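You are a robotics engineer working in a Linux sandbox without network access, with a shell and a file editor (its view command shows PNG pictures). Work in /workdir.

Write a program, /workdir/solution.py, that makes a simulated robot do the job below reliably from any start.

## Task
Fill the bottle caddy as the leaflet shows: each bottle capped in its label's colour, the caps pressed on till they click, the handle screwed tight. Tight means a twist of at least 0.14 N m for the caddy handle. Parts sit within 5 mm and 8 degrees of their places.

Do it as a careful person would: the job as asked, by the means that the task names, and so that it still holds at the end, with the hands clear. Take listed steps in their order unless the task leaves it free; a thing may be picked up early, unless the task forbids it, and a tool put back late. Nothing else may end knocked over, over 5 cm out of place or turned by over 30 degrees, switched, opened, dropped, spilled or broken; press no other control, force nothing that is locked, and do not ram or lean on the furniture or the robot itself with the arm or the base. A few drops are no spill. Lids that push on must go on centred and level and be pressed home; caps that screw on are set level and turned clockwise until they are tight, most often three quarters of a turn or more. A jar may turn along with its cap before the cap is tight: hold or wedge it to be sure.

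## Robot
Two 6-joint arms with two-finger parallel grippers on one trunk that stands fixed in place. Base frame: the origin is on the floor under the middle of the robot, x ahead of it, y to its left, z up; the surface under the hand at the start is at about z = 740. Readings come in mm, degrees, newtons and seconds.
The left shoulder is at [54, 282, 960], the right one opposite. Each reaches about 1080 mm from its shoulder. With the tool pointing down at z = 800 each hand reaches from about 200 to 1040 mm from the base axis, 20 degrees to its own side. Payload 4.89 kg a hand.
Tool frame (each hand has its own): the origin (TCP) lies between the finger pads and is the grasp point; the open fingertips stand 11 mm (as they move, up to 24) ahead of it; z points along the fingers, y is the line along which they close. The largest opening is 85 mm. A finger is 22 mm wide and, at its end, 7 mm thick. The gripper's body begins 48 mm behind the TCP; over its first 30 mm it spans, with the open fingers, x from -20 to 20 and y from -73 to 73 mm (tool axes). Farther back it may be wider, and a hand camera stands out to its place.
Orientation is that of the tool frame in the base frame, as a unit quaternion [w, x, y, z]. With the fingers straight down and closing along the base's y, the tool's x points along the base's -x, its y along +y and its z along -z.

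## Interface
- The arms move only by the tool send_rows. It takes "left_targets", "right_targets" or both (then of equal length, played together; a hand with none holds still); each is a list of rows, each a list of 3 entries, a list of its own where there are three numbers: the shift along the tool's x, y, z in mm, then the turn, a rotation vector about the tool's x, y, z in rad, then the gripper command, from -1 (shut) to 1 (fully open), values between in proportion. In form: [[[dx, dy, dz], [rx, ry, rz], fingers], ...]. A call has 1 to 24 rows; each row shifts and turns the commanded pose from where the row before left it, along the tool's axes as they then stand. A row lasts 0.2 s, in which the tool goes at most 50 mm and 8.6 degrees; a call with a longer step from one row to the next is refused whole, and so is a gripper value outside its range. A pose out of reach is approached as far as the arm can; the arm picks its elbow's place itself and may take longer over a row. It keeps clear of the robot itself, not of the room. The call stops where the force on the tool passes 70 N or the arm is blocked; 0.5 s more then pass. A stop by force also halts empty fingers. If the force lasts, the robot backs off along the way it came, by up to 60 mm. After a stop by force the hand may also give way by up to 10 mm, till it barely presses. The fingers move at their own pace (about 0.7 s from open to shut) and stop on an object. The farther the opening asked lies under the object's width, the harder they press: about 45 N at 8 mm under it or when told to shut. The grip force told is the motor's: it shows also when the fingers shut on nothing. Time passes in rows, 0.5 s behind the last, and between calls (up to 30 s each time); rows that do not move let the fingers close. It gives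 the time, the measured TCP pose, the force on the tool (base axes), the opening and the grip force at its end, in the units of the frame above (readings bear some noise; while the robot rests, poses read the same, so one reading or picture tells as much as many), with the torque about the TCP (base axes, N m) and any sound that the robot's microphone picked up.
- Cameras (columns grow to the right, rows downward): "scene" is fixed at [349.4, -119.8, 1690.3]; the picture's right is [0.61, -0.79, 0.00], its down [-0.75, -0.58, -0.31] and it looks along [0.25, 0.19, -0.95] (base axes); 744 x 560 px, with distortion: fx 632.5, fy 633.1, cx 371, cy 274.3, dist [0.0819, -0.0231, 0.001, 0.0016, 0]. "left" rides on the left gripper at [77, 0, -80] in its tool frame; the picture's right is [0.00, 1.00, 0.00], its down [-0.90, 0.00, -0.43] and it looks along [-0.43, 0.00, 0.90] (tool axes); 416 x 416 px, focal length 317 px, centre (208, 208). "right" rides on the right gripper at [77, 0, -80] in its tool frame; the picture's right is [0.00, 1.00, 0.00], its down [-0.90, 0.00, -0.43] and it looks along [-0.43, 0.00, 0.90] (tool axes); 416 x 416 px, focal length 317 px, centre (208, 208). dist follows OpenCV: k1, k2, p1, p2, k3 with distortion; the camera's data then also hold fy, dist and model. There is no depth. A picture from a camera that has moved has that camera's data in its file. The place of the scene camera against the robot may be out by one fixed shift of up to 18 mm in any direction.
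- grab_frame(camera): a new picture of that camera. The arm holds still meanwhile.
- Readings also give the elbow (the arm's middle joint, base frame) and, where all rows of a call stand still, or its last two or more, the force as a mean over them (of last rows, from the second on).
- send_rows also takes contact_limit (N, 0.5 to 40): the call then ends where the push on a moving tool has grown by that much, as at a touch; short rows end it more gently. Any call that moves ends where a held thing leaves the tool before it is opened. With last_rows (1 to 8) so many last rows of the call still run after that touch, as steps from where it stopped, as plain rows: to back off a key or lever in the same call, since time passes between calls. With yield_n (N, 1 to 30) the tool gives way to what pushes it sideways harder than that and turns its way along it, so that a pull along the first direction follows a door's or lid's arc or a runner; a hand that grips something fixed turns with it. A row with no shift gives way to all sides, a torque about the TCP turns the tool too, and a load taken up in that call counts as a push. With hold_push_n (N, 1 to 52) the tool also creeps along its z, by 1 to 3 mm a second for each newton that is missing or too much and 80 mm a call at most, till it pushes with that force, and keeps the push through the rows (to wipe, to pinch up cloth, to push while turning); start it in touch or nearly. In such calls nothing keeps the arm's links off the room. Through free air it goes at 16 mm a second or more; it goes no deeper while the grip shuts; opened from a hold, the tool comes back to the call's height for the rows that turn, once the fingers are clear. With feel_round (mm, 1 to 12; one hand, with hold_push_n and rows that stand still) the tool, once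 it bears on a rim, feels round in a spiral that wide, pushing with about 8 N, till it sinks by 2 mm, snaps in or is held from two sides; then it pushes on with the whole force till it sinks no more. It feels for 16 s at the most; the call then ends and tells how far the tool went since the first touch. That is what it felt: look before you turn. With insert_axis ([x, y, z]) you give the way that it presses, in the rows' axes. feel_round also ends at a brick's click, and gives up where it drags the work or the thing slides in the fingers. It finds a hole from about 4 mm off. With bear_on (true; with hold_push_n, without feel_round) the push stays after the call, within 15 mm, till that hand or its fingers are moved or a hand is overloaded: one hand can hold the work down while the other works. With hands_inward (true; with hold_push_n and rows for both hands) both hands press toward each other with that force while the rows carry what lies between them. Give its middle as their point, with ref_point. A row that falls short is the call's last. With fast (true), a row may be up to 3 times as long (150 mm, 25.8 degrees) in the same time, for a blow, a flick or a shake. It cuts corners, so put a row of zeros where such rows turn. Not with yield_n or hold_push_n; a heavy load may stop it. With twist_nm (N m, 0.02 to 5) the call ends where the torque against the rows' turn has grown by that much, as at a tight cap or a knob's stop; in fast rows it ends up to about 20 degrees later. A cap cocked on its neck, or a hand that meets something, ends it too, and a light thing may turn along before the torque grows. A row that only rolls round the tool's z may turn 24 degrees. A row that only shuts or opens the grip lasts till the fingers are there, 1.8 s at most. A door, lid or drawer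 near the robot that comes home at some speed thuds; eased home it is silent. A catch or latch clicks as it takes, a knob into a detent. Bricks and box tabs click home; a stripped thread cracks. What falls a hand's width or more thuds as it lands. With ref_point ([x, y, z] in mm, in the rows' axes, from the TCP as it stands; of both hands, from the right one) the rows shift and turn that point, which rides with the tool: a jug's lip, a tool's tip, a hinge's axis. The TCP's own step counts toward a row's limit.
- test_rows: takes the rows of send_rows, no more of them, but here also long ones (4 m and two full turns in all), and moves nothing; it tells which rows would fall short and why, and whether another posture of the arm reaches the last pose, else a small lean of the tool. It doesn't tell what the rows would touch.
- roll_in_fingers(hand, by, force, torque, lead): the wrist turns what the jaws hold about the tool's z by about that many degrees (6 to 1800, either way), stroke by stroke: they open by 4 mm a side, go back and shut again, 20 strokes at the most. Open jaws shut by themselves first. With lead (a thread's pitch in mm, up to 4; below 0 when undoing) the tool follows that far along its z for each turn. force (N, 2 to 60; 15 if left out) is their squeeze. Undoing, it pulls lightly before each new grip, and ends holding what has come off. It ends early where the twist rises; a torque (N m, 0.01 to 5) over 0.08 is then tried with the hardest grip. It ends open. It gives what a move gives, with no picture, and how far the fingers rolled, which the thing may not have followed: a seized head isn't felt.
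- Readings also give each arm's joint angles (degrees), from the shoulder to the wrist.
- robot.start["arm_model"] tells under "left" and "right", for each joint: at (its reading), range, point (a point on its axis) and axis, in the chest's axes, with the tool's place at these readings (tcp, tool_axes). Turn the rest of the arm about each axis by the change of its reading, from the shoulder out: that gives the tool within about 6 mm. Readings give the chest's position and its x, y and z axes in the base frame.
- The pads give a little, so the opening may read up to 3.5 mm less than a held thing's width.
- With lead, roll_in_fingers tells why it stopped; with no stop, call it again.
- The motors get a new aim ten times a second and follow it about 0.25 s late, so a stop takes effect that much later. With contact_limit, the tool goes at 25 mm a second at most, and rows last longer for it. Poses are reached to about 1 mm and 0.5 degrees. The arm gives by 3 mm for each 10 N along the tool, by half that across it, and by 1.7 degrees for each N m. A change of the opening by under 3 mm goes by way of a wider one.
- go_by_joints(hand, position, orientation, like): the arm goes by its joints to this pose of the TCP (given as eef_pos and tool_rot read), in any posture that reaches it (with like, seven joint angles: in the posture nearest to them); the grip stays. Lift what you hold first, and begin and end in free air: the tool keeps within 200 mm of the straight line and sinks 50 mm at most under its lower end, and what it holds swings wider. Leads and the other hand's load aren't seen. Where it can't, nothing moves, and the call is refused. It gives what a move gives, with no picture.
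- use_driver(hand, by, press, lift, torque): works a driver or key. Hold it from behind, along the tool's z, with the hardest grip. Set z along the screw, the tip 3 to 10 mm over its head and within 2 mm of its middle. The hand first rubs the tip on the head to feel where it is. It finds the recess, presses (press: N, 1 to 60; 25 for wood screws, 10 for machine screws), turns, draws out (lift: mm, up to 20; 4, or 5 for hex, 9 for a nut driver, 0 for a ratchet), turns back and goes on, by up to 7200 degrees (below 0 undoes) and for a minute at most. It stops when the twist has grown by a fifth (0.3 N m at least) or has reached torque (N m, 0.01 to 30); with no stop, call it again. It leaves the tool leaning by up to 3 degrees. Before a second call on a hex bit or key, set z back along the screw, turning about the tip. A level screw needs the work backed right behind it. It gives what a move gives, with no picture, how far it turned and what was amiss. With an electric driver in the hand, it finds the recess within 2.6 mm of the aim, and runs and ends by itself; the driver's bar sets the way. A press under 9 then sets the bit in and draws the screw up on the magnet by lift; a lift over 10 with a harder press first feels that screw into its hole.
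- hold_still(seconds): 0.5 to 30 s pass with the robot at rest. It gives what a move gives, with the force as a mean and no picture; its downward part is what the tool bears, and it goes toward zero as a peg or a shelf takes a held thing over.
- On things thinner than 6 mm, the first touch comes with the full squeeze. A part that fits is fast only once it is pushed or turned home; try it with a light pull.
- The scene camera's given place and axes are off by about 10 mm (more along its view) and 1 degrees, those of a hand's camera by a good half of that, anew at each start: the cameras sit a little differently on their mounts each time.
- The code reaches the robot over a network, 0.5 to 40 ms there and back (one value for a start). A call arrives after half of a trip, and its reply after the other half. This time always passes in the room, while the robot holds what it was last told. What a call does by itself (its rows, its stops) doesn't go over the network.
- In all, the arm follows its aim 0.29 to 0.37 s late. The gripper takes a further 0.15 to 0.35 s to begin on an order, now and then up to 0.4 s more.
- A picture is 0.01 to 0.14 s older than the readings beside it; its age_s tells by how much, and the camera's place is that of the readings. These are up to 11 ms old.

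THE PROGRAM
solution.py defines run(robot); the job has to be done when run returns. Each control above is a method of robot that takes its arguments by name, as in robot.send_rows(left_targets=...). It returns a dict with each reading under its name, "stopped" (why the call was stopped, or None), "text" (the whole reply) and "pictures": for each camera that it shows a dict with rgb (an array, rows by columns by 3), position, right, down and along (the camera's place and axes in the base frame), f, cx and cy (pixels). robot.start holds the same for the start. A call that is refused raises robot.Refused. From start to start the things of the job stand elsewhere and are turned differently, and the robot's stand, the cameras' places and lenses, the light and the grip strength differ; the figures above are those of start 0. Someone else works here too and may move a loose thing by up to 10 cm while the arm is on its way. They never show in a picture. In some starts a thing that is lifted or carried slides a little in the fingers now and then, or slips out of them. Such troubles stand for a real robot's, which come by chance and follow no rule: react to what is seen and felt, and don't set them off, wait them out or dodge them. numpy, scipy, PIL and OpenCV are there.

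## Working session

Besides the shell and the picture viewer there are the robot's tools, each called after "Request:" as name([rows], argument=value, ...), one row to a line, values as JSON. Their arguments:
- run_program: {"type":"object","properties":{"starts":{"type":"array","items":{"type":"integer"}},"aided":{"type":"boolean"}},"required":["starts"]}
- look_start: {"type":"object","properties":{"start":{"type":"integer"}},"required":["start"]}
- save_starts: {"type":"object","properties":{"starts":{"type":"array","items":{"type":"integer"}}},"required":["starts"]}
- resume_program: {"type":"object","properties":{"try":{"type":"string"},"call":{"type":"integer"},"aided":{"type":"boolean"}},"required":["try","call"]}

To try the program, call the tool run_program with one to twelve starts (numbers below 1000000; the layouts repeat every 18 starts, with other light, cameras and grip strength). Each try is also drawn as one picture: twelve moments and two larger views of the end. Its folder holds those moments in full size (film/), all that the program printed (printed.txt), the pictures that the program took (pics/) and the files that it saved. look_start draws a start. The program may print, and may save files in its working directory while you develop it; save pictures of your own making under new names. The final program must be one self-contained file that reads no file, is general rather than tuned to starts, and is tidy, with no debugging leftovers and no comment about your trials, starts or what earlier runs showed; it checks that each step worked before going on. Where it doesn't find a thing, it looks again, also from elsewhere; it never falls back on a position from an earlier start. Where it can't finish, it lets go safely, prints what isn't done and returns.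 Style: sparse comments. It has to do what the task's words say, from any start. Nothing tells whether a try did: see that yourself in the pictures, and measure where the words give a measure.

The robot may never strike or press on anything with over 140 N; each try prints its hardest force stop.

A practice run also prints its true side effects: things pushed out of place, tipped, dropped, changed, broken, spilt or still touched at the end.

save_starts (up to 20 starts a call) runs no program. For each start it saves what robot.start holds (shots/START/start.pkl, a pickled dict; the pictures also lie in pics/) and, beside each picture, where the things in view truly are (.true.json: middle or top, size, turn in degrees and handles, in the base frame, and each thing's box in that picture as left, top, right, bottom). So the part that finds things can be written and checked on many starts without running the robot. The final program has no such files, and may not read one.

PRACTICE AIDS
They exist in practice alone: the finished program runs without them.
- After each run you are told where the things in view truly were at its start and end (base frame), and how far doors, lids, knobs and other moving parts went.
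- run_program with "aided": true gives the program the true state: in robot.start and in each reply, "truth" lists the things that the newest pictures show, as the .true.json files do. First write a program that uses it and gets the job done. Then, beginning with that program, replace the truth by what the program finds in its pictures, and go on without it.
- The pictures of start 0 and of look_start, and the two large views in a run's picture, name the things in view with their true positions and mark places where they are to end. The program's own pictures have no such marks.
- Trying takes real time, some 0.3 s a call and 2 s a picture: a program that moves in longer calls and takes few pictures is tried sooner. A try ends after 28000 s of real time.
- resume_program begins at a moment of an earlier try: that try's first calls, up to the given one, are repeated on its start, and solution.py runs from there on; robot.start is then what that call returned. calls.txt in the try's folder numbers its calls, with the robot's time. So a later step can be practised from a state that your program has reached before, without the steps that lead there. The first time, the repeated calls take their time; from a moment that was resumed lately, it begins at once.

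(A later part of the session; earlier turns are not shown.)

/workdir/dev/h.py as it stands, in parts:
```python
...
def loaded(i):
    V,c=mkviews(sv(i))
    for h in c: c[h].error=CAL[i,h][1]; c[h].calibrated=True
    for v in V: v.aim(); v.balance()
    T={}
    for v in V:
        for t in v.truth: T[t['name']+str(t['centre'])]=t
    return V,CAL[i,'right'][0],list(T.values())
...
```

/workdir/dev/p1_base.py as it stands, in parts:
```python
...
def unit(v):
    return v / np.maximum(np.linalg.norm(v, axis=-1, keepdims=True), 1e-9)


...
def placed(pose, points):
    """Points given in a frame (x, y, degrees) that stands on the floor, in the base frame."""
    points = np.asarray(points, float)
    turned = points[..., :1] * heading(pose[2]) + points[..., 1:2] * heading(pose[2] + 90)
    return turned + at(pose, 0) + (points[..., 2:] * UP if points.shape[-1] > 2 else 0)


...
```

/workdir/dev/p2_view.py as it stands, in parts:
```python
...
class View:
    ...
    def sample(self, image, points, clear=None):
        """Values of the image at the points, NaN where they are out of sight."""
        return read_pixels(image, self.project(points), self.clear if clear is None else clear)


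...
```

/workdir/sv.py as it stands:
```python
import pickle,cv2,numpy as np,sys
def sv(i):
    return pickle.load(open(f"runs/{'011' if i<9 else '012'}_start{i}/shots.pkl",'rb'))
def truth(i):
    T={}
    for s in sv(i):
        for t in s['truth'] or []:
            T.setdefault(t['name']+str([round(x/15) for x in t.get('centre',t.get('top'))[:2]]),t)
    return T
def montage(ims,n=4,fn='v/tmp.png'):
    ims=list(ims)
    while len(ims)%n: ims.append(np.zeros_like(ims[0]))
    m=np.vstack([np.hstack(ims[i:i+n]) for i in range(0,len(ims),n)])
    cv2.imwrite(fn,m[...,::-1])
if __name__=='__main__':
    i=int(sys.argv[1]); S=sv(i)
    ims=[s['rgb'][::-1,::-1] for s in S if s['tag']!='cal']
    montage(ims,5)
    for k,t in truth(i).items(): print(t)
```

View /workdir/v/a.png

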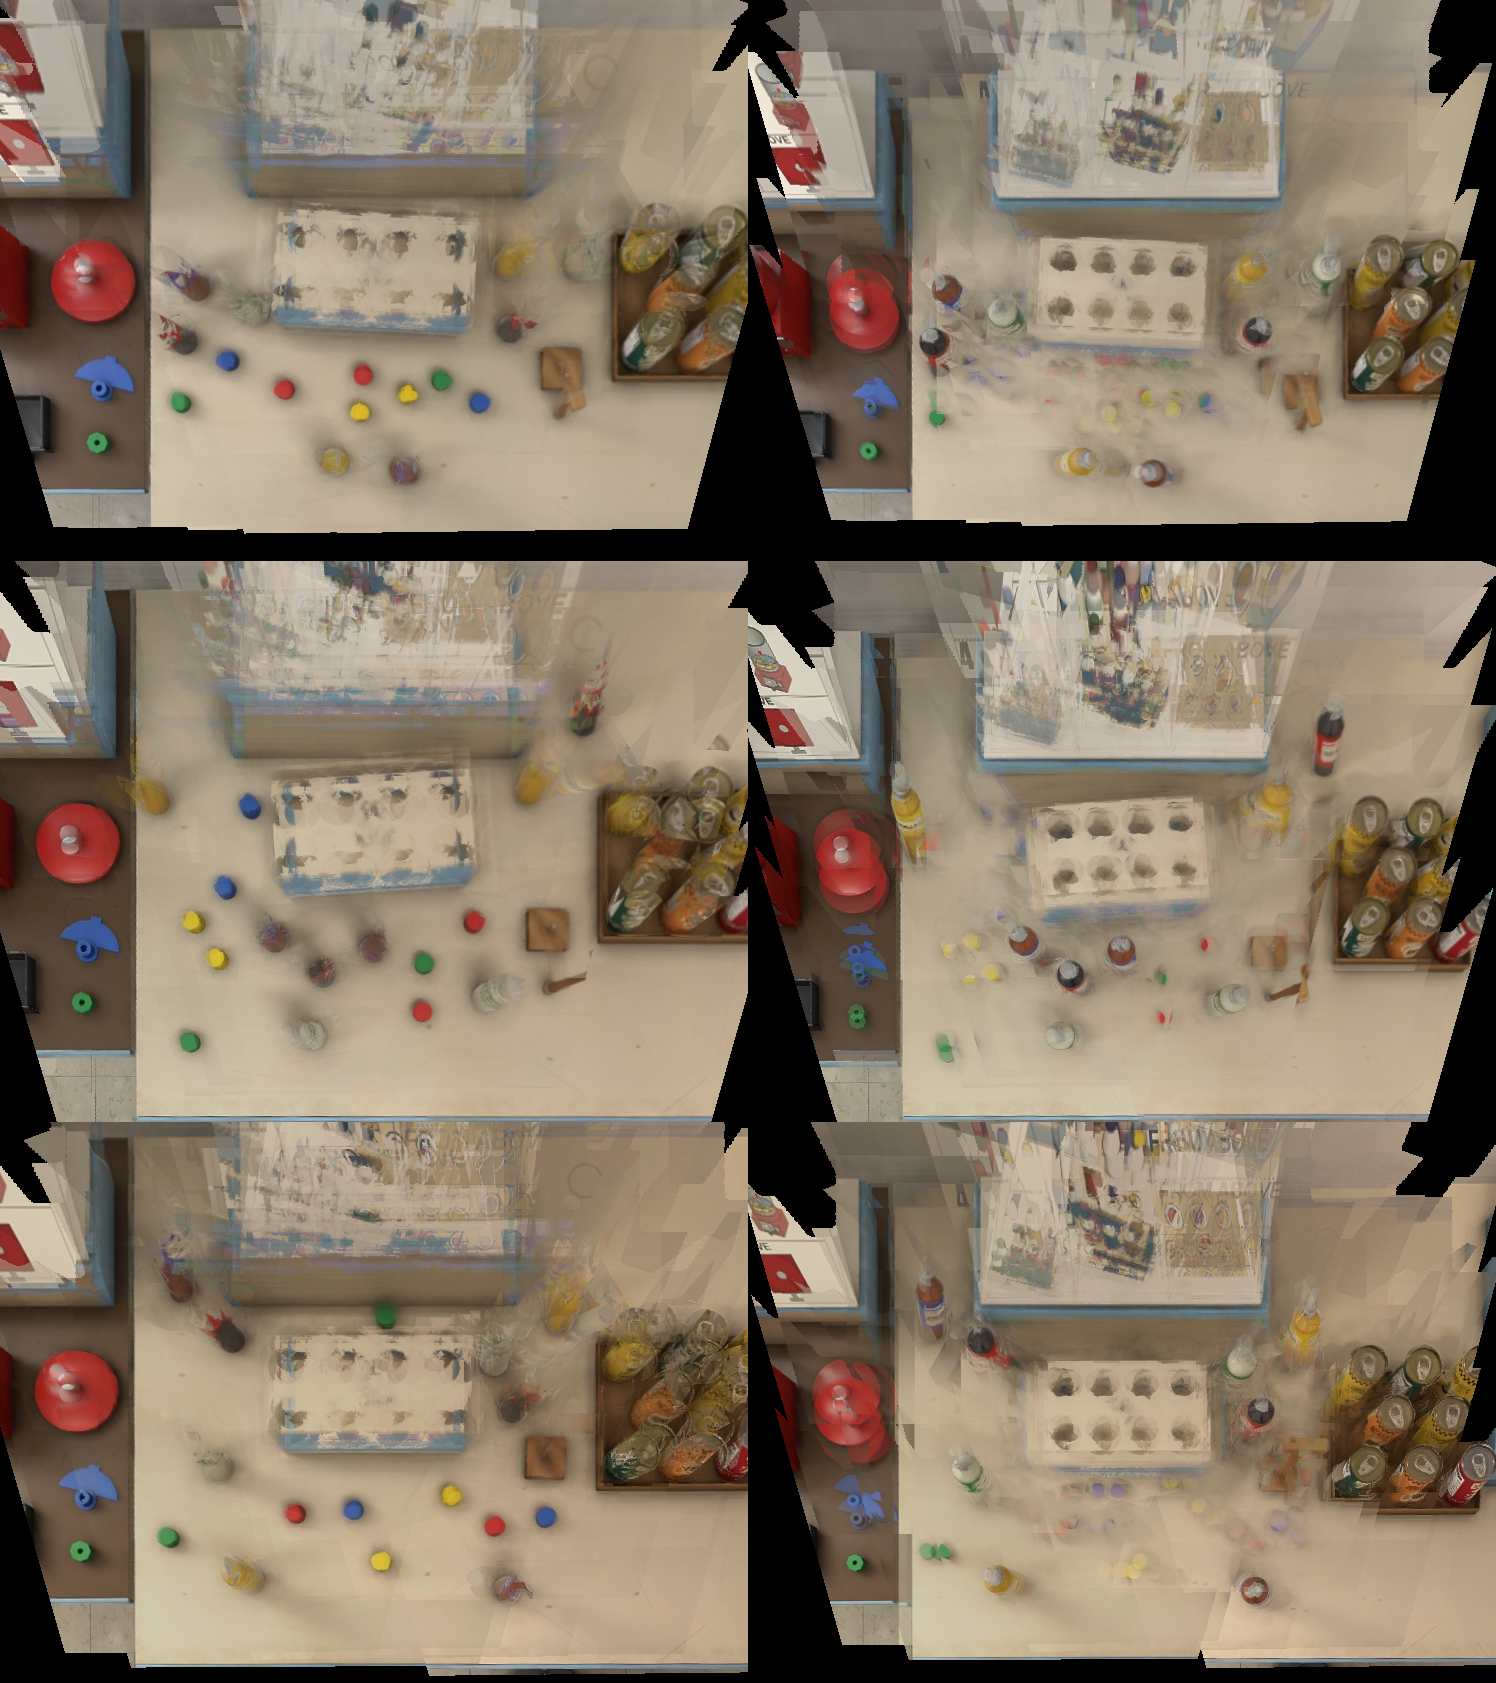

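```bash
cd /workdir; cat > dev/t5.py <<'E'
from h import *
import warnings; warnings.simplefilter('ignore')
V,cad,T=loaded(0)
def rect(v,P): return np.clip(np.nan_to_num(np.stack([v.sample(v.rgb[...,k]/np.exp(v.table[2])*170,P) for k in range(3)],-1)),0,255).astype(np.uint8)
ys=np.arange(240,-300,-.4); zs=np.arange(850,730,-.4)
P=np.stack(np.broadcast_arrays(796.,ys[None],zs[:,None]),-1)
ims=[]
for k in(12,13,17,6,10):
    im=rect(V[k],P)
    for z in range(740,850,20): im[int((850-z)/.4),::6]=(255,0,0)
    for y in range(-280,240,40): im[::6,int((240-y)/.4)]=(255,0,0)
    ims.append(im)
montage(ims,1,'/workdir/v/a.png')
s=np.arange(320,-20,-.5); d=unit(np.array([165,0,256.]))
ys=np.arange(200,-260,-.5)
P=np.array([803,0,826])+s[:,None,None]*d+ys[None,:,None]*np.array([0,1,0])
ims=[]
for k in(1,4,6,15):
    im=rect(V[k],P)
    for z in range(0,320,40): im[int((320-z)/.5),::6]=(255,0,0)
    for y in range(-240,200,40): im[::6,int((200-y)/.5)]=(255,0,0)
    ims.append(im)
montage(ims,2,'/workdir/v/b.png')
E
python dev/t5.py
```

```text
(no output)
```

View /workdir/v/a.png

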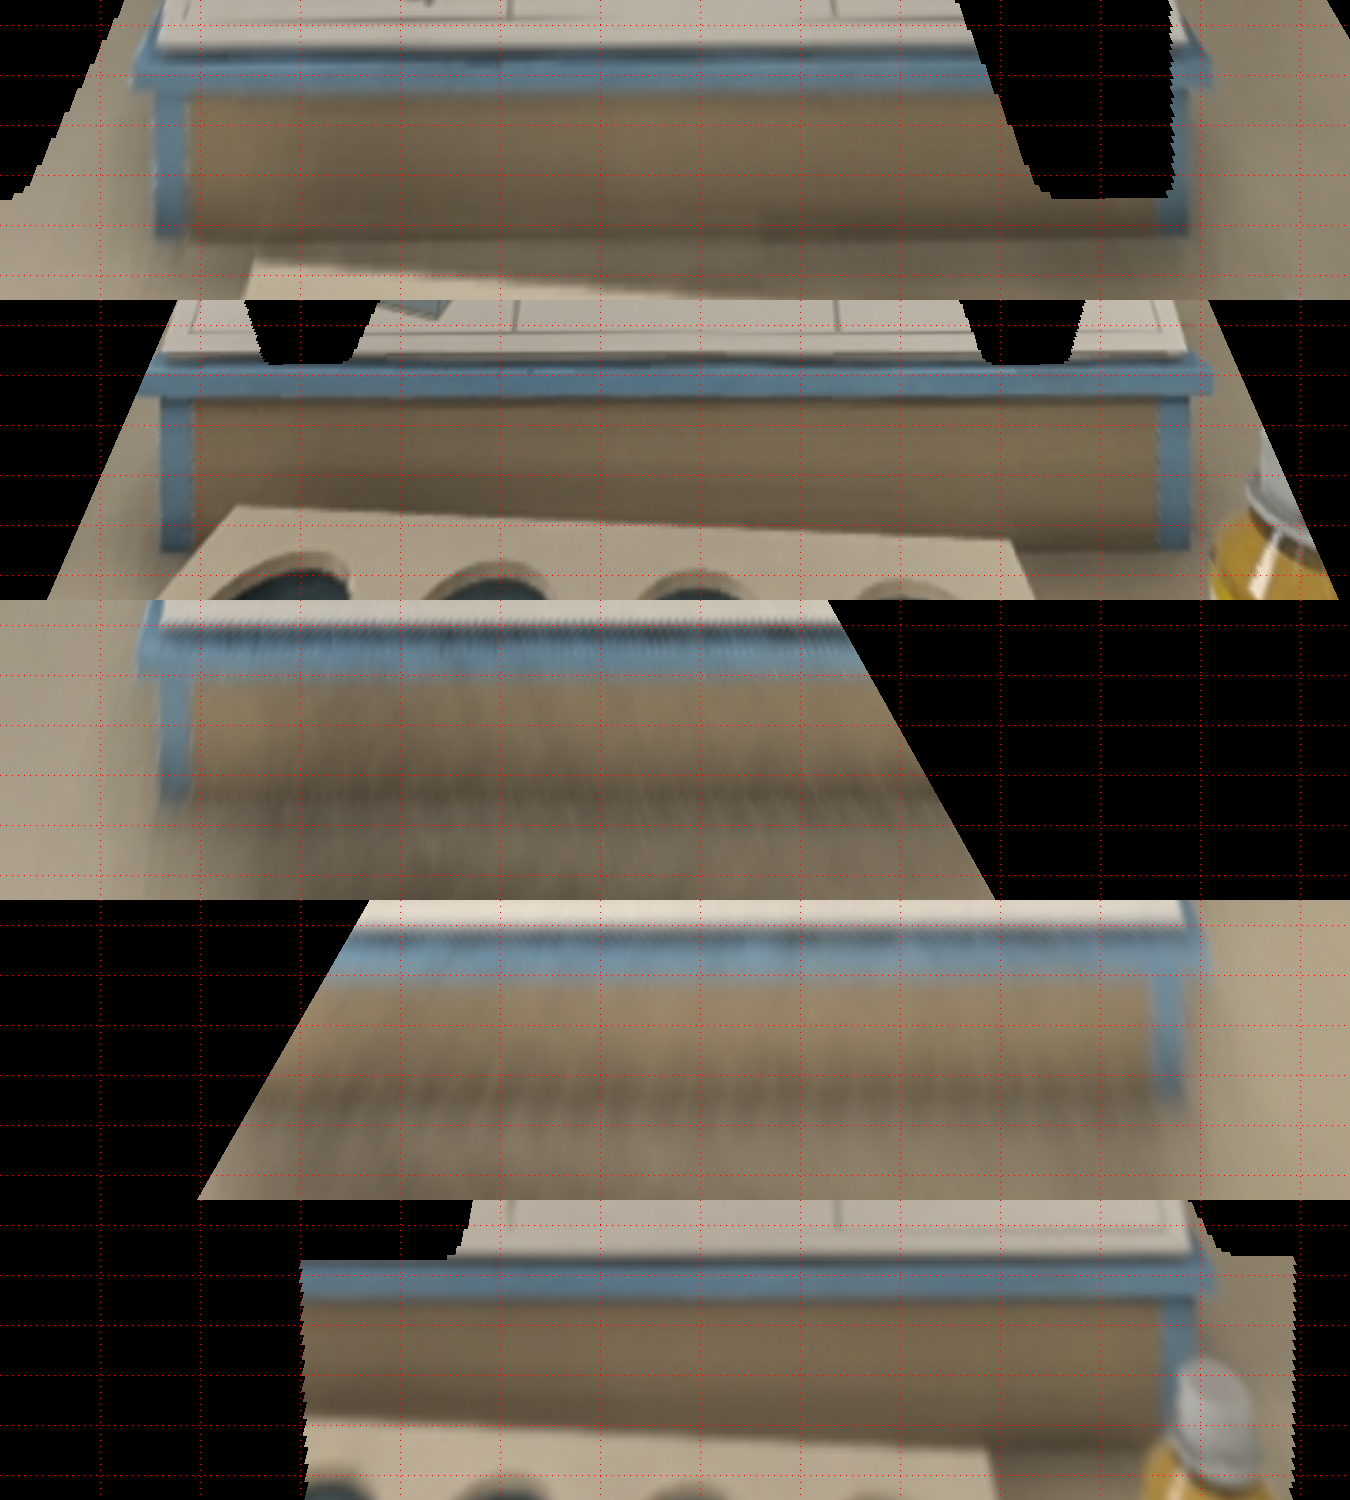

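View /workdir/v/b.png

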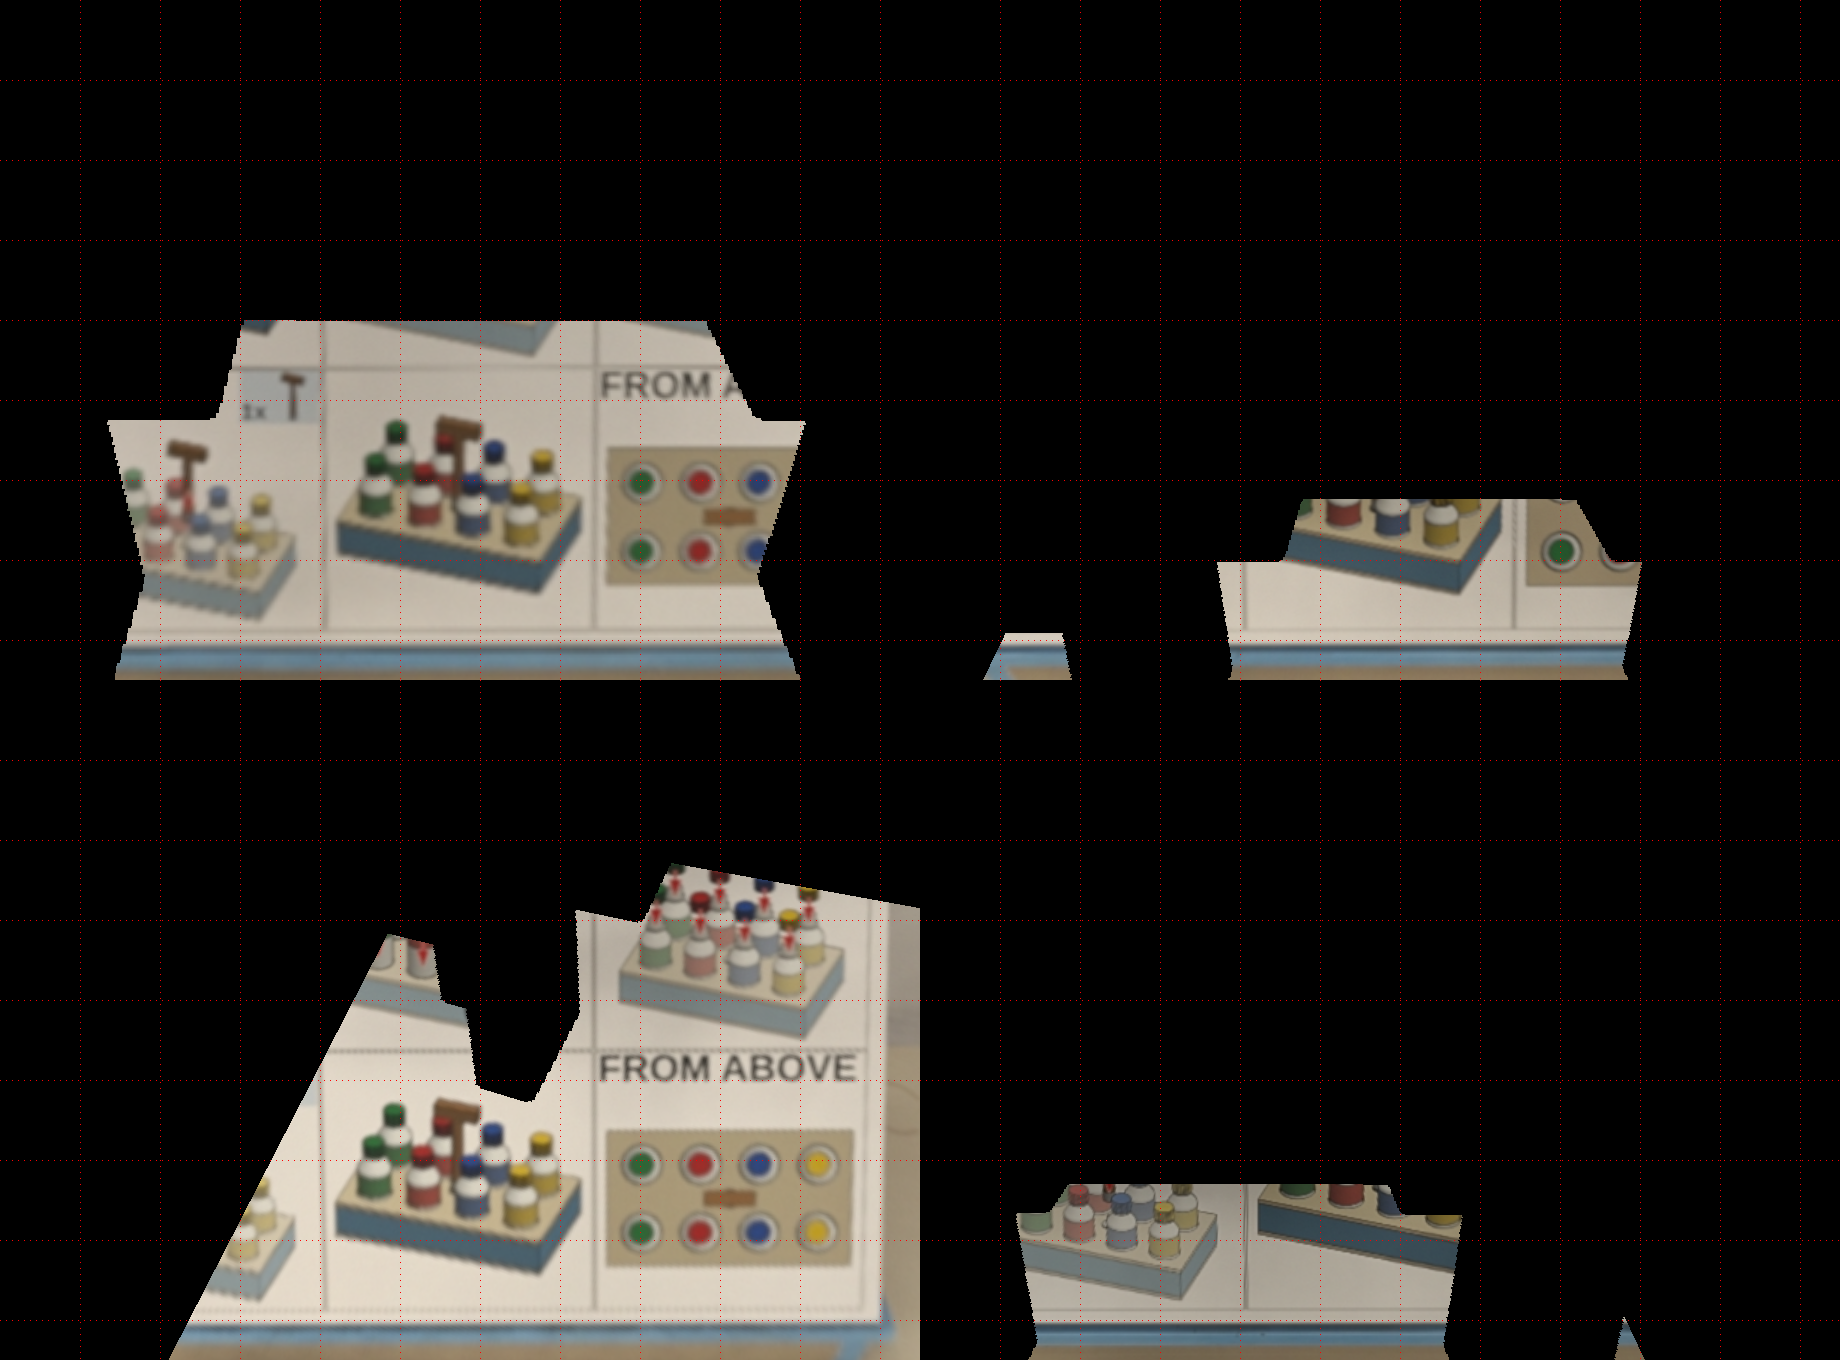

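```bash
cd /workdir; cat > dev/t6.py <<'E'
from h import *
ims=[]
for i,ks in((0,(1,8)),(2,(1,8)),(10,(0,8)),(13,(0,1)),(16,(8,1)),(4,(11,12))):
    V,cad,T=loaded(i)
    for k in ks:
        v=V[k]; hue=np.degrees(np.arctan2(v.blue,v.red)); st=np.hypot(v.red,v.blue)
        hsv=np.dstack([(hue%360)/2,np.clip(st/.4,0,1)*255,np.where(v.clear,255,90)]).astype(np.uint8)
        ims.append(cv2.cvtColor(hsv,cv2.COLOR_HSV2RGB)[::-1,::-1])
montage(ims,4,'/workdir/v/a.png')
V,cad,T=loaded(0)
def st(name,P,V):
    d=np.vstack([np.stack([v.sample(ch,np.array(P,float)) for ch in(v.red,v.blue,v.light)],-1) for v in V]); d=d[np.isfinite(d[:,0])]
    d=np.c_[np.degrees(np.arctan2(d[:,1],d[:,0])),np.hypot(d[:,0],d[:,1]),d[:,2]]
    print(name,np.percentile(d,[10,50,90],axis=0).T.round(2).tolist())
st('slab',[[796,y,816] for y in range(-200,160,20)],V)
st('base',[[806,y,790] for y in range(-200,160,20)],V)
st('bar',[[480.3+k,-284+k*.24,866] for k in range(-20,20,4)],V)
st('shaft',[[480.3,-284,k] for k in range(770,840,6)],V)
st('stand',[[545+k,-285+15,755] for k in range(-20,20,4)],V)
st('tray',[[k,-363,765] for k in range(540,730,10)],V)
st('plate',at(placed(cad,[[0,k] for k in range(30,120,10)]),795),V)
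st('gap',[[780,k,740] for k in range(-200,150,10)],V)
st('side',[[k,360,740] for k in range(400,750,10)],V)
st('table',[[380,k,740] for k in range(-400,-150,10)],V)
E
python dev/t6.py
```

```text
slab [[133.02, 138.74, 142.79], [0.03, 0.31, 0.41], [-0.41, -0.34, -0.19]]
base [[-65.54, -58.95, 134.75], [0.07, 0.11, 0.13], [-0.51, -0.43, -0.19]]
bar [[-56.77, -55.7, -51.1], [0.27, 0.33, 0.34], [-0.33, -0.31, -0.15]]
shaft [[-51.49, -49.35, -45.55], [0.26, 0.31, 0.4], [-0.68, -0.57, -0.16]]
stand [[-52.34, -49.76, -45.58], [0.3, 0.34, 0.4], [-0.68, -0.51, -0.42]]
tray [[-63.25, -53.36, -49.99], [0.31, 0.36, 0.44], [-1.32, -0.95, -0.66]]
plate [[-20.89, 71.82, 113.68], [0.0, 0.01, 0.02], [0.04, 0.1, 0.2]]
gap [[-82.32, -55.66, 142.67], [0.0, 0.04, 0.22], [-0.78, -0.28, 0.1]]
side [[-26.24, -4.19, 87.16], [0.1, 0.16, 1.04], [-1.17, -0.72, -0.45]]
table [[-136.15, 94.49, 146.59], [0.0, 0.01, 0.01], [0.01, 0.05, 0.07]]
```

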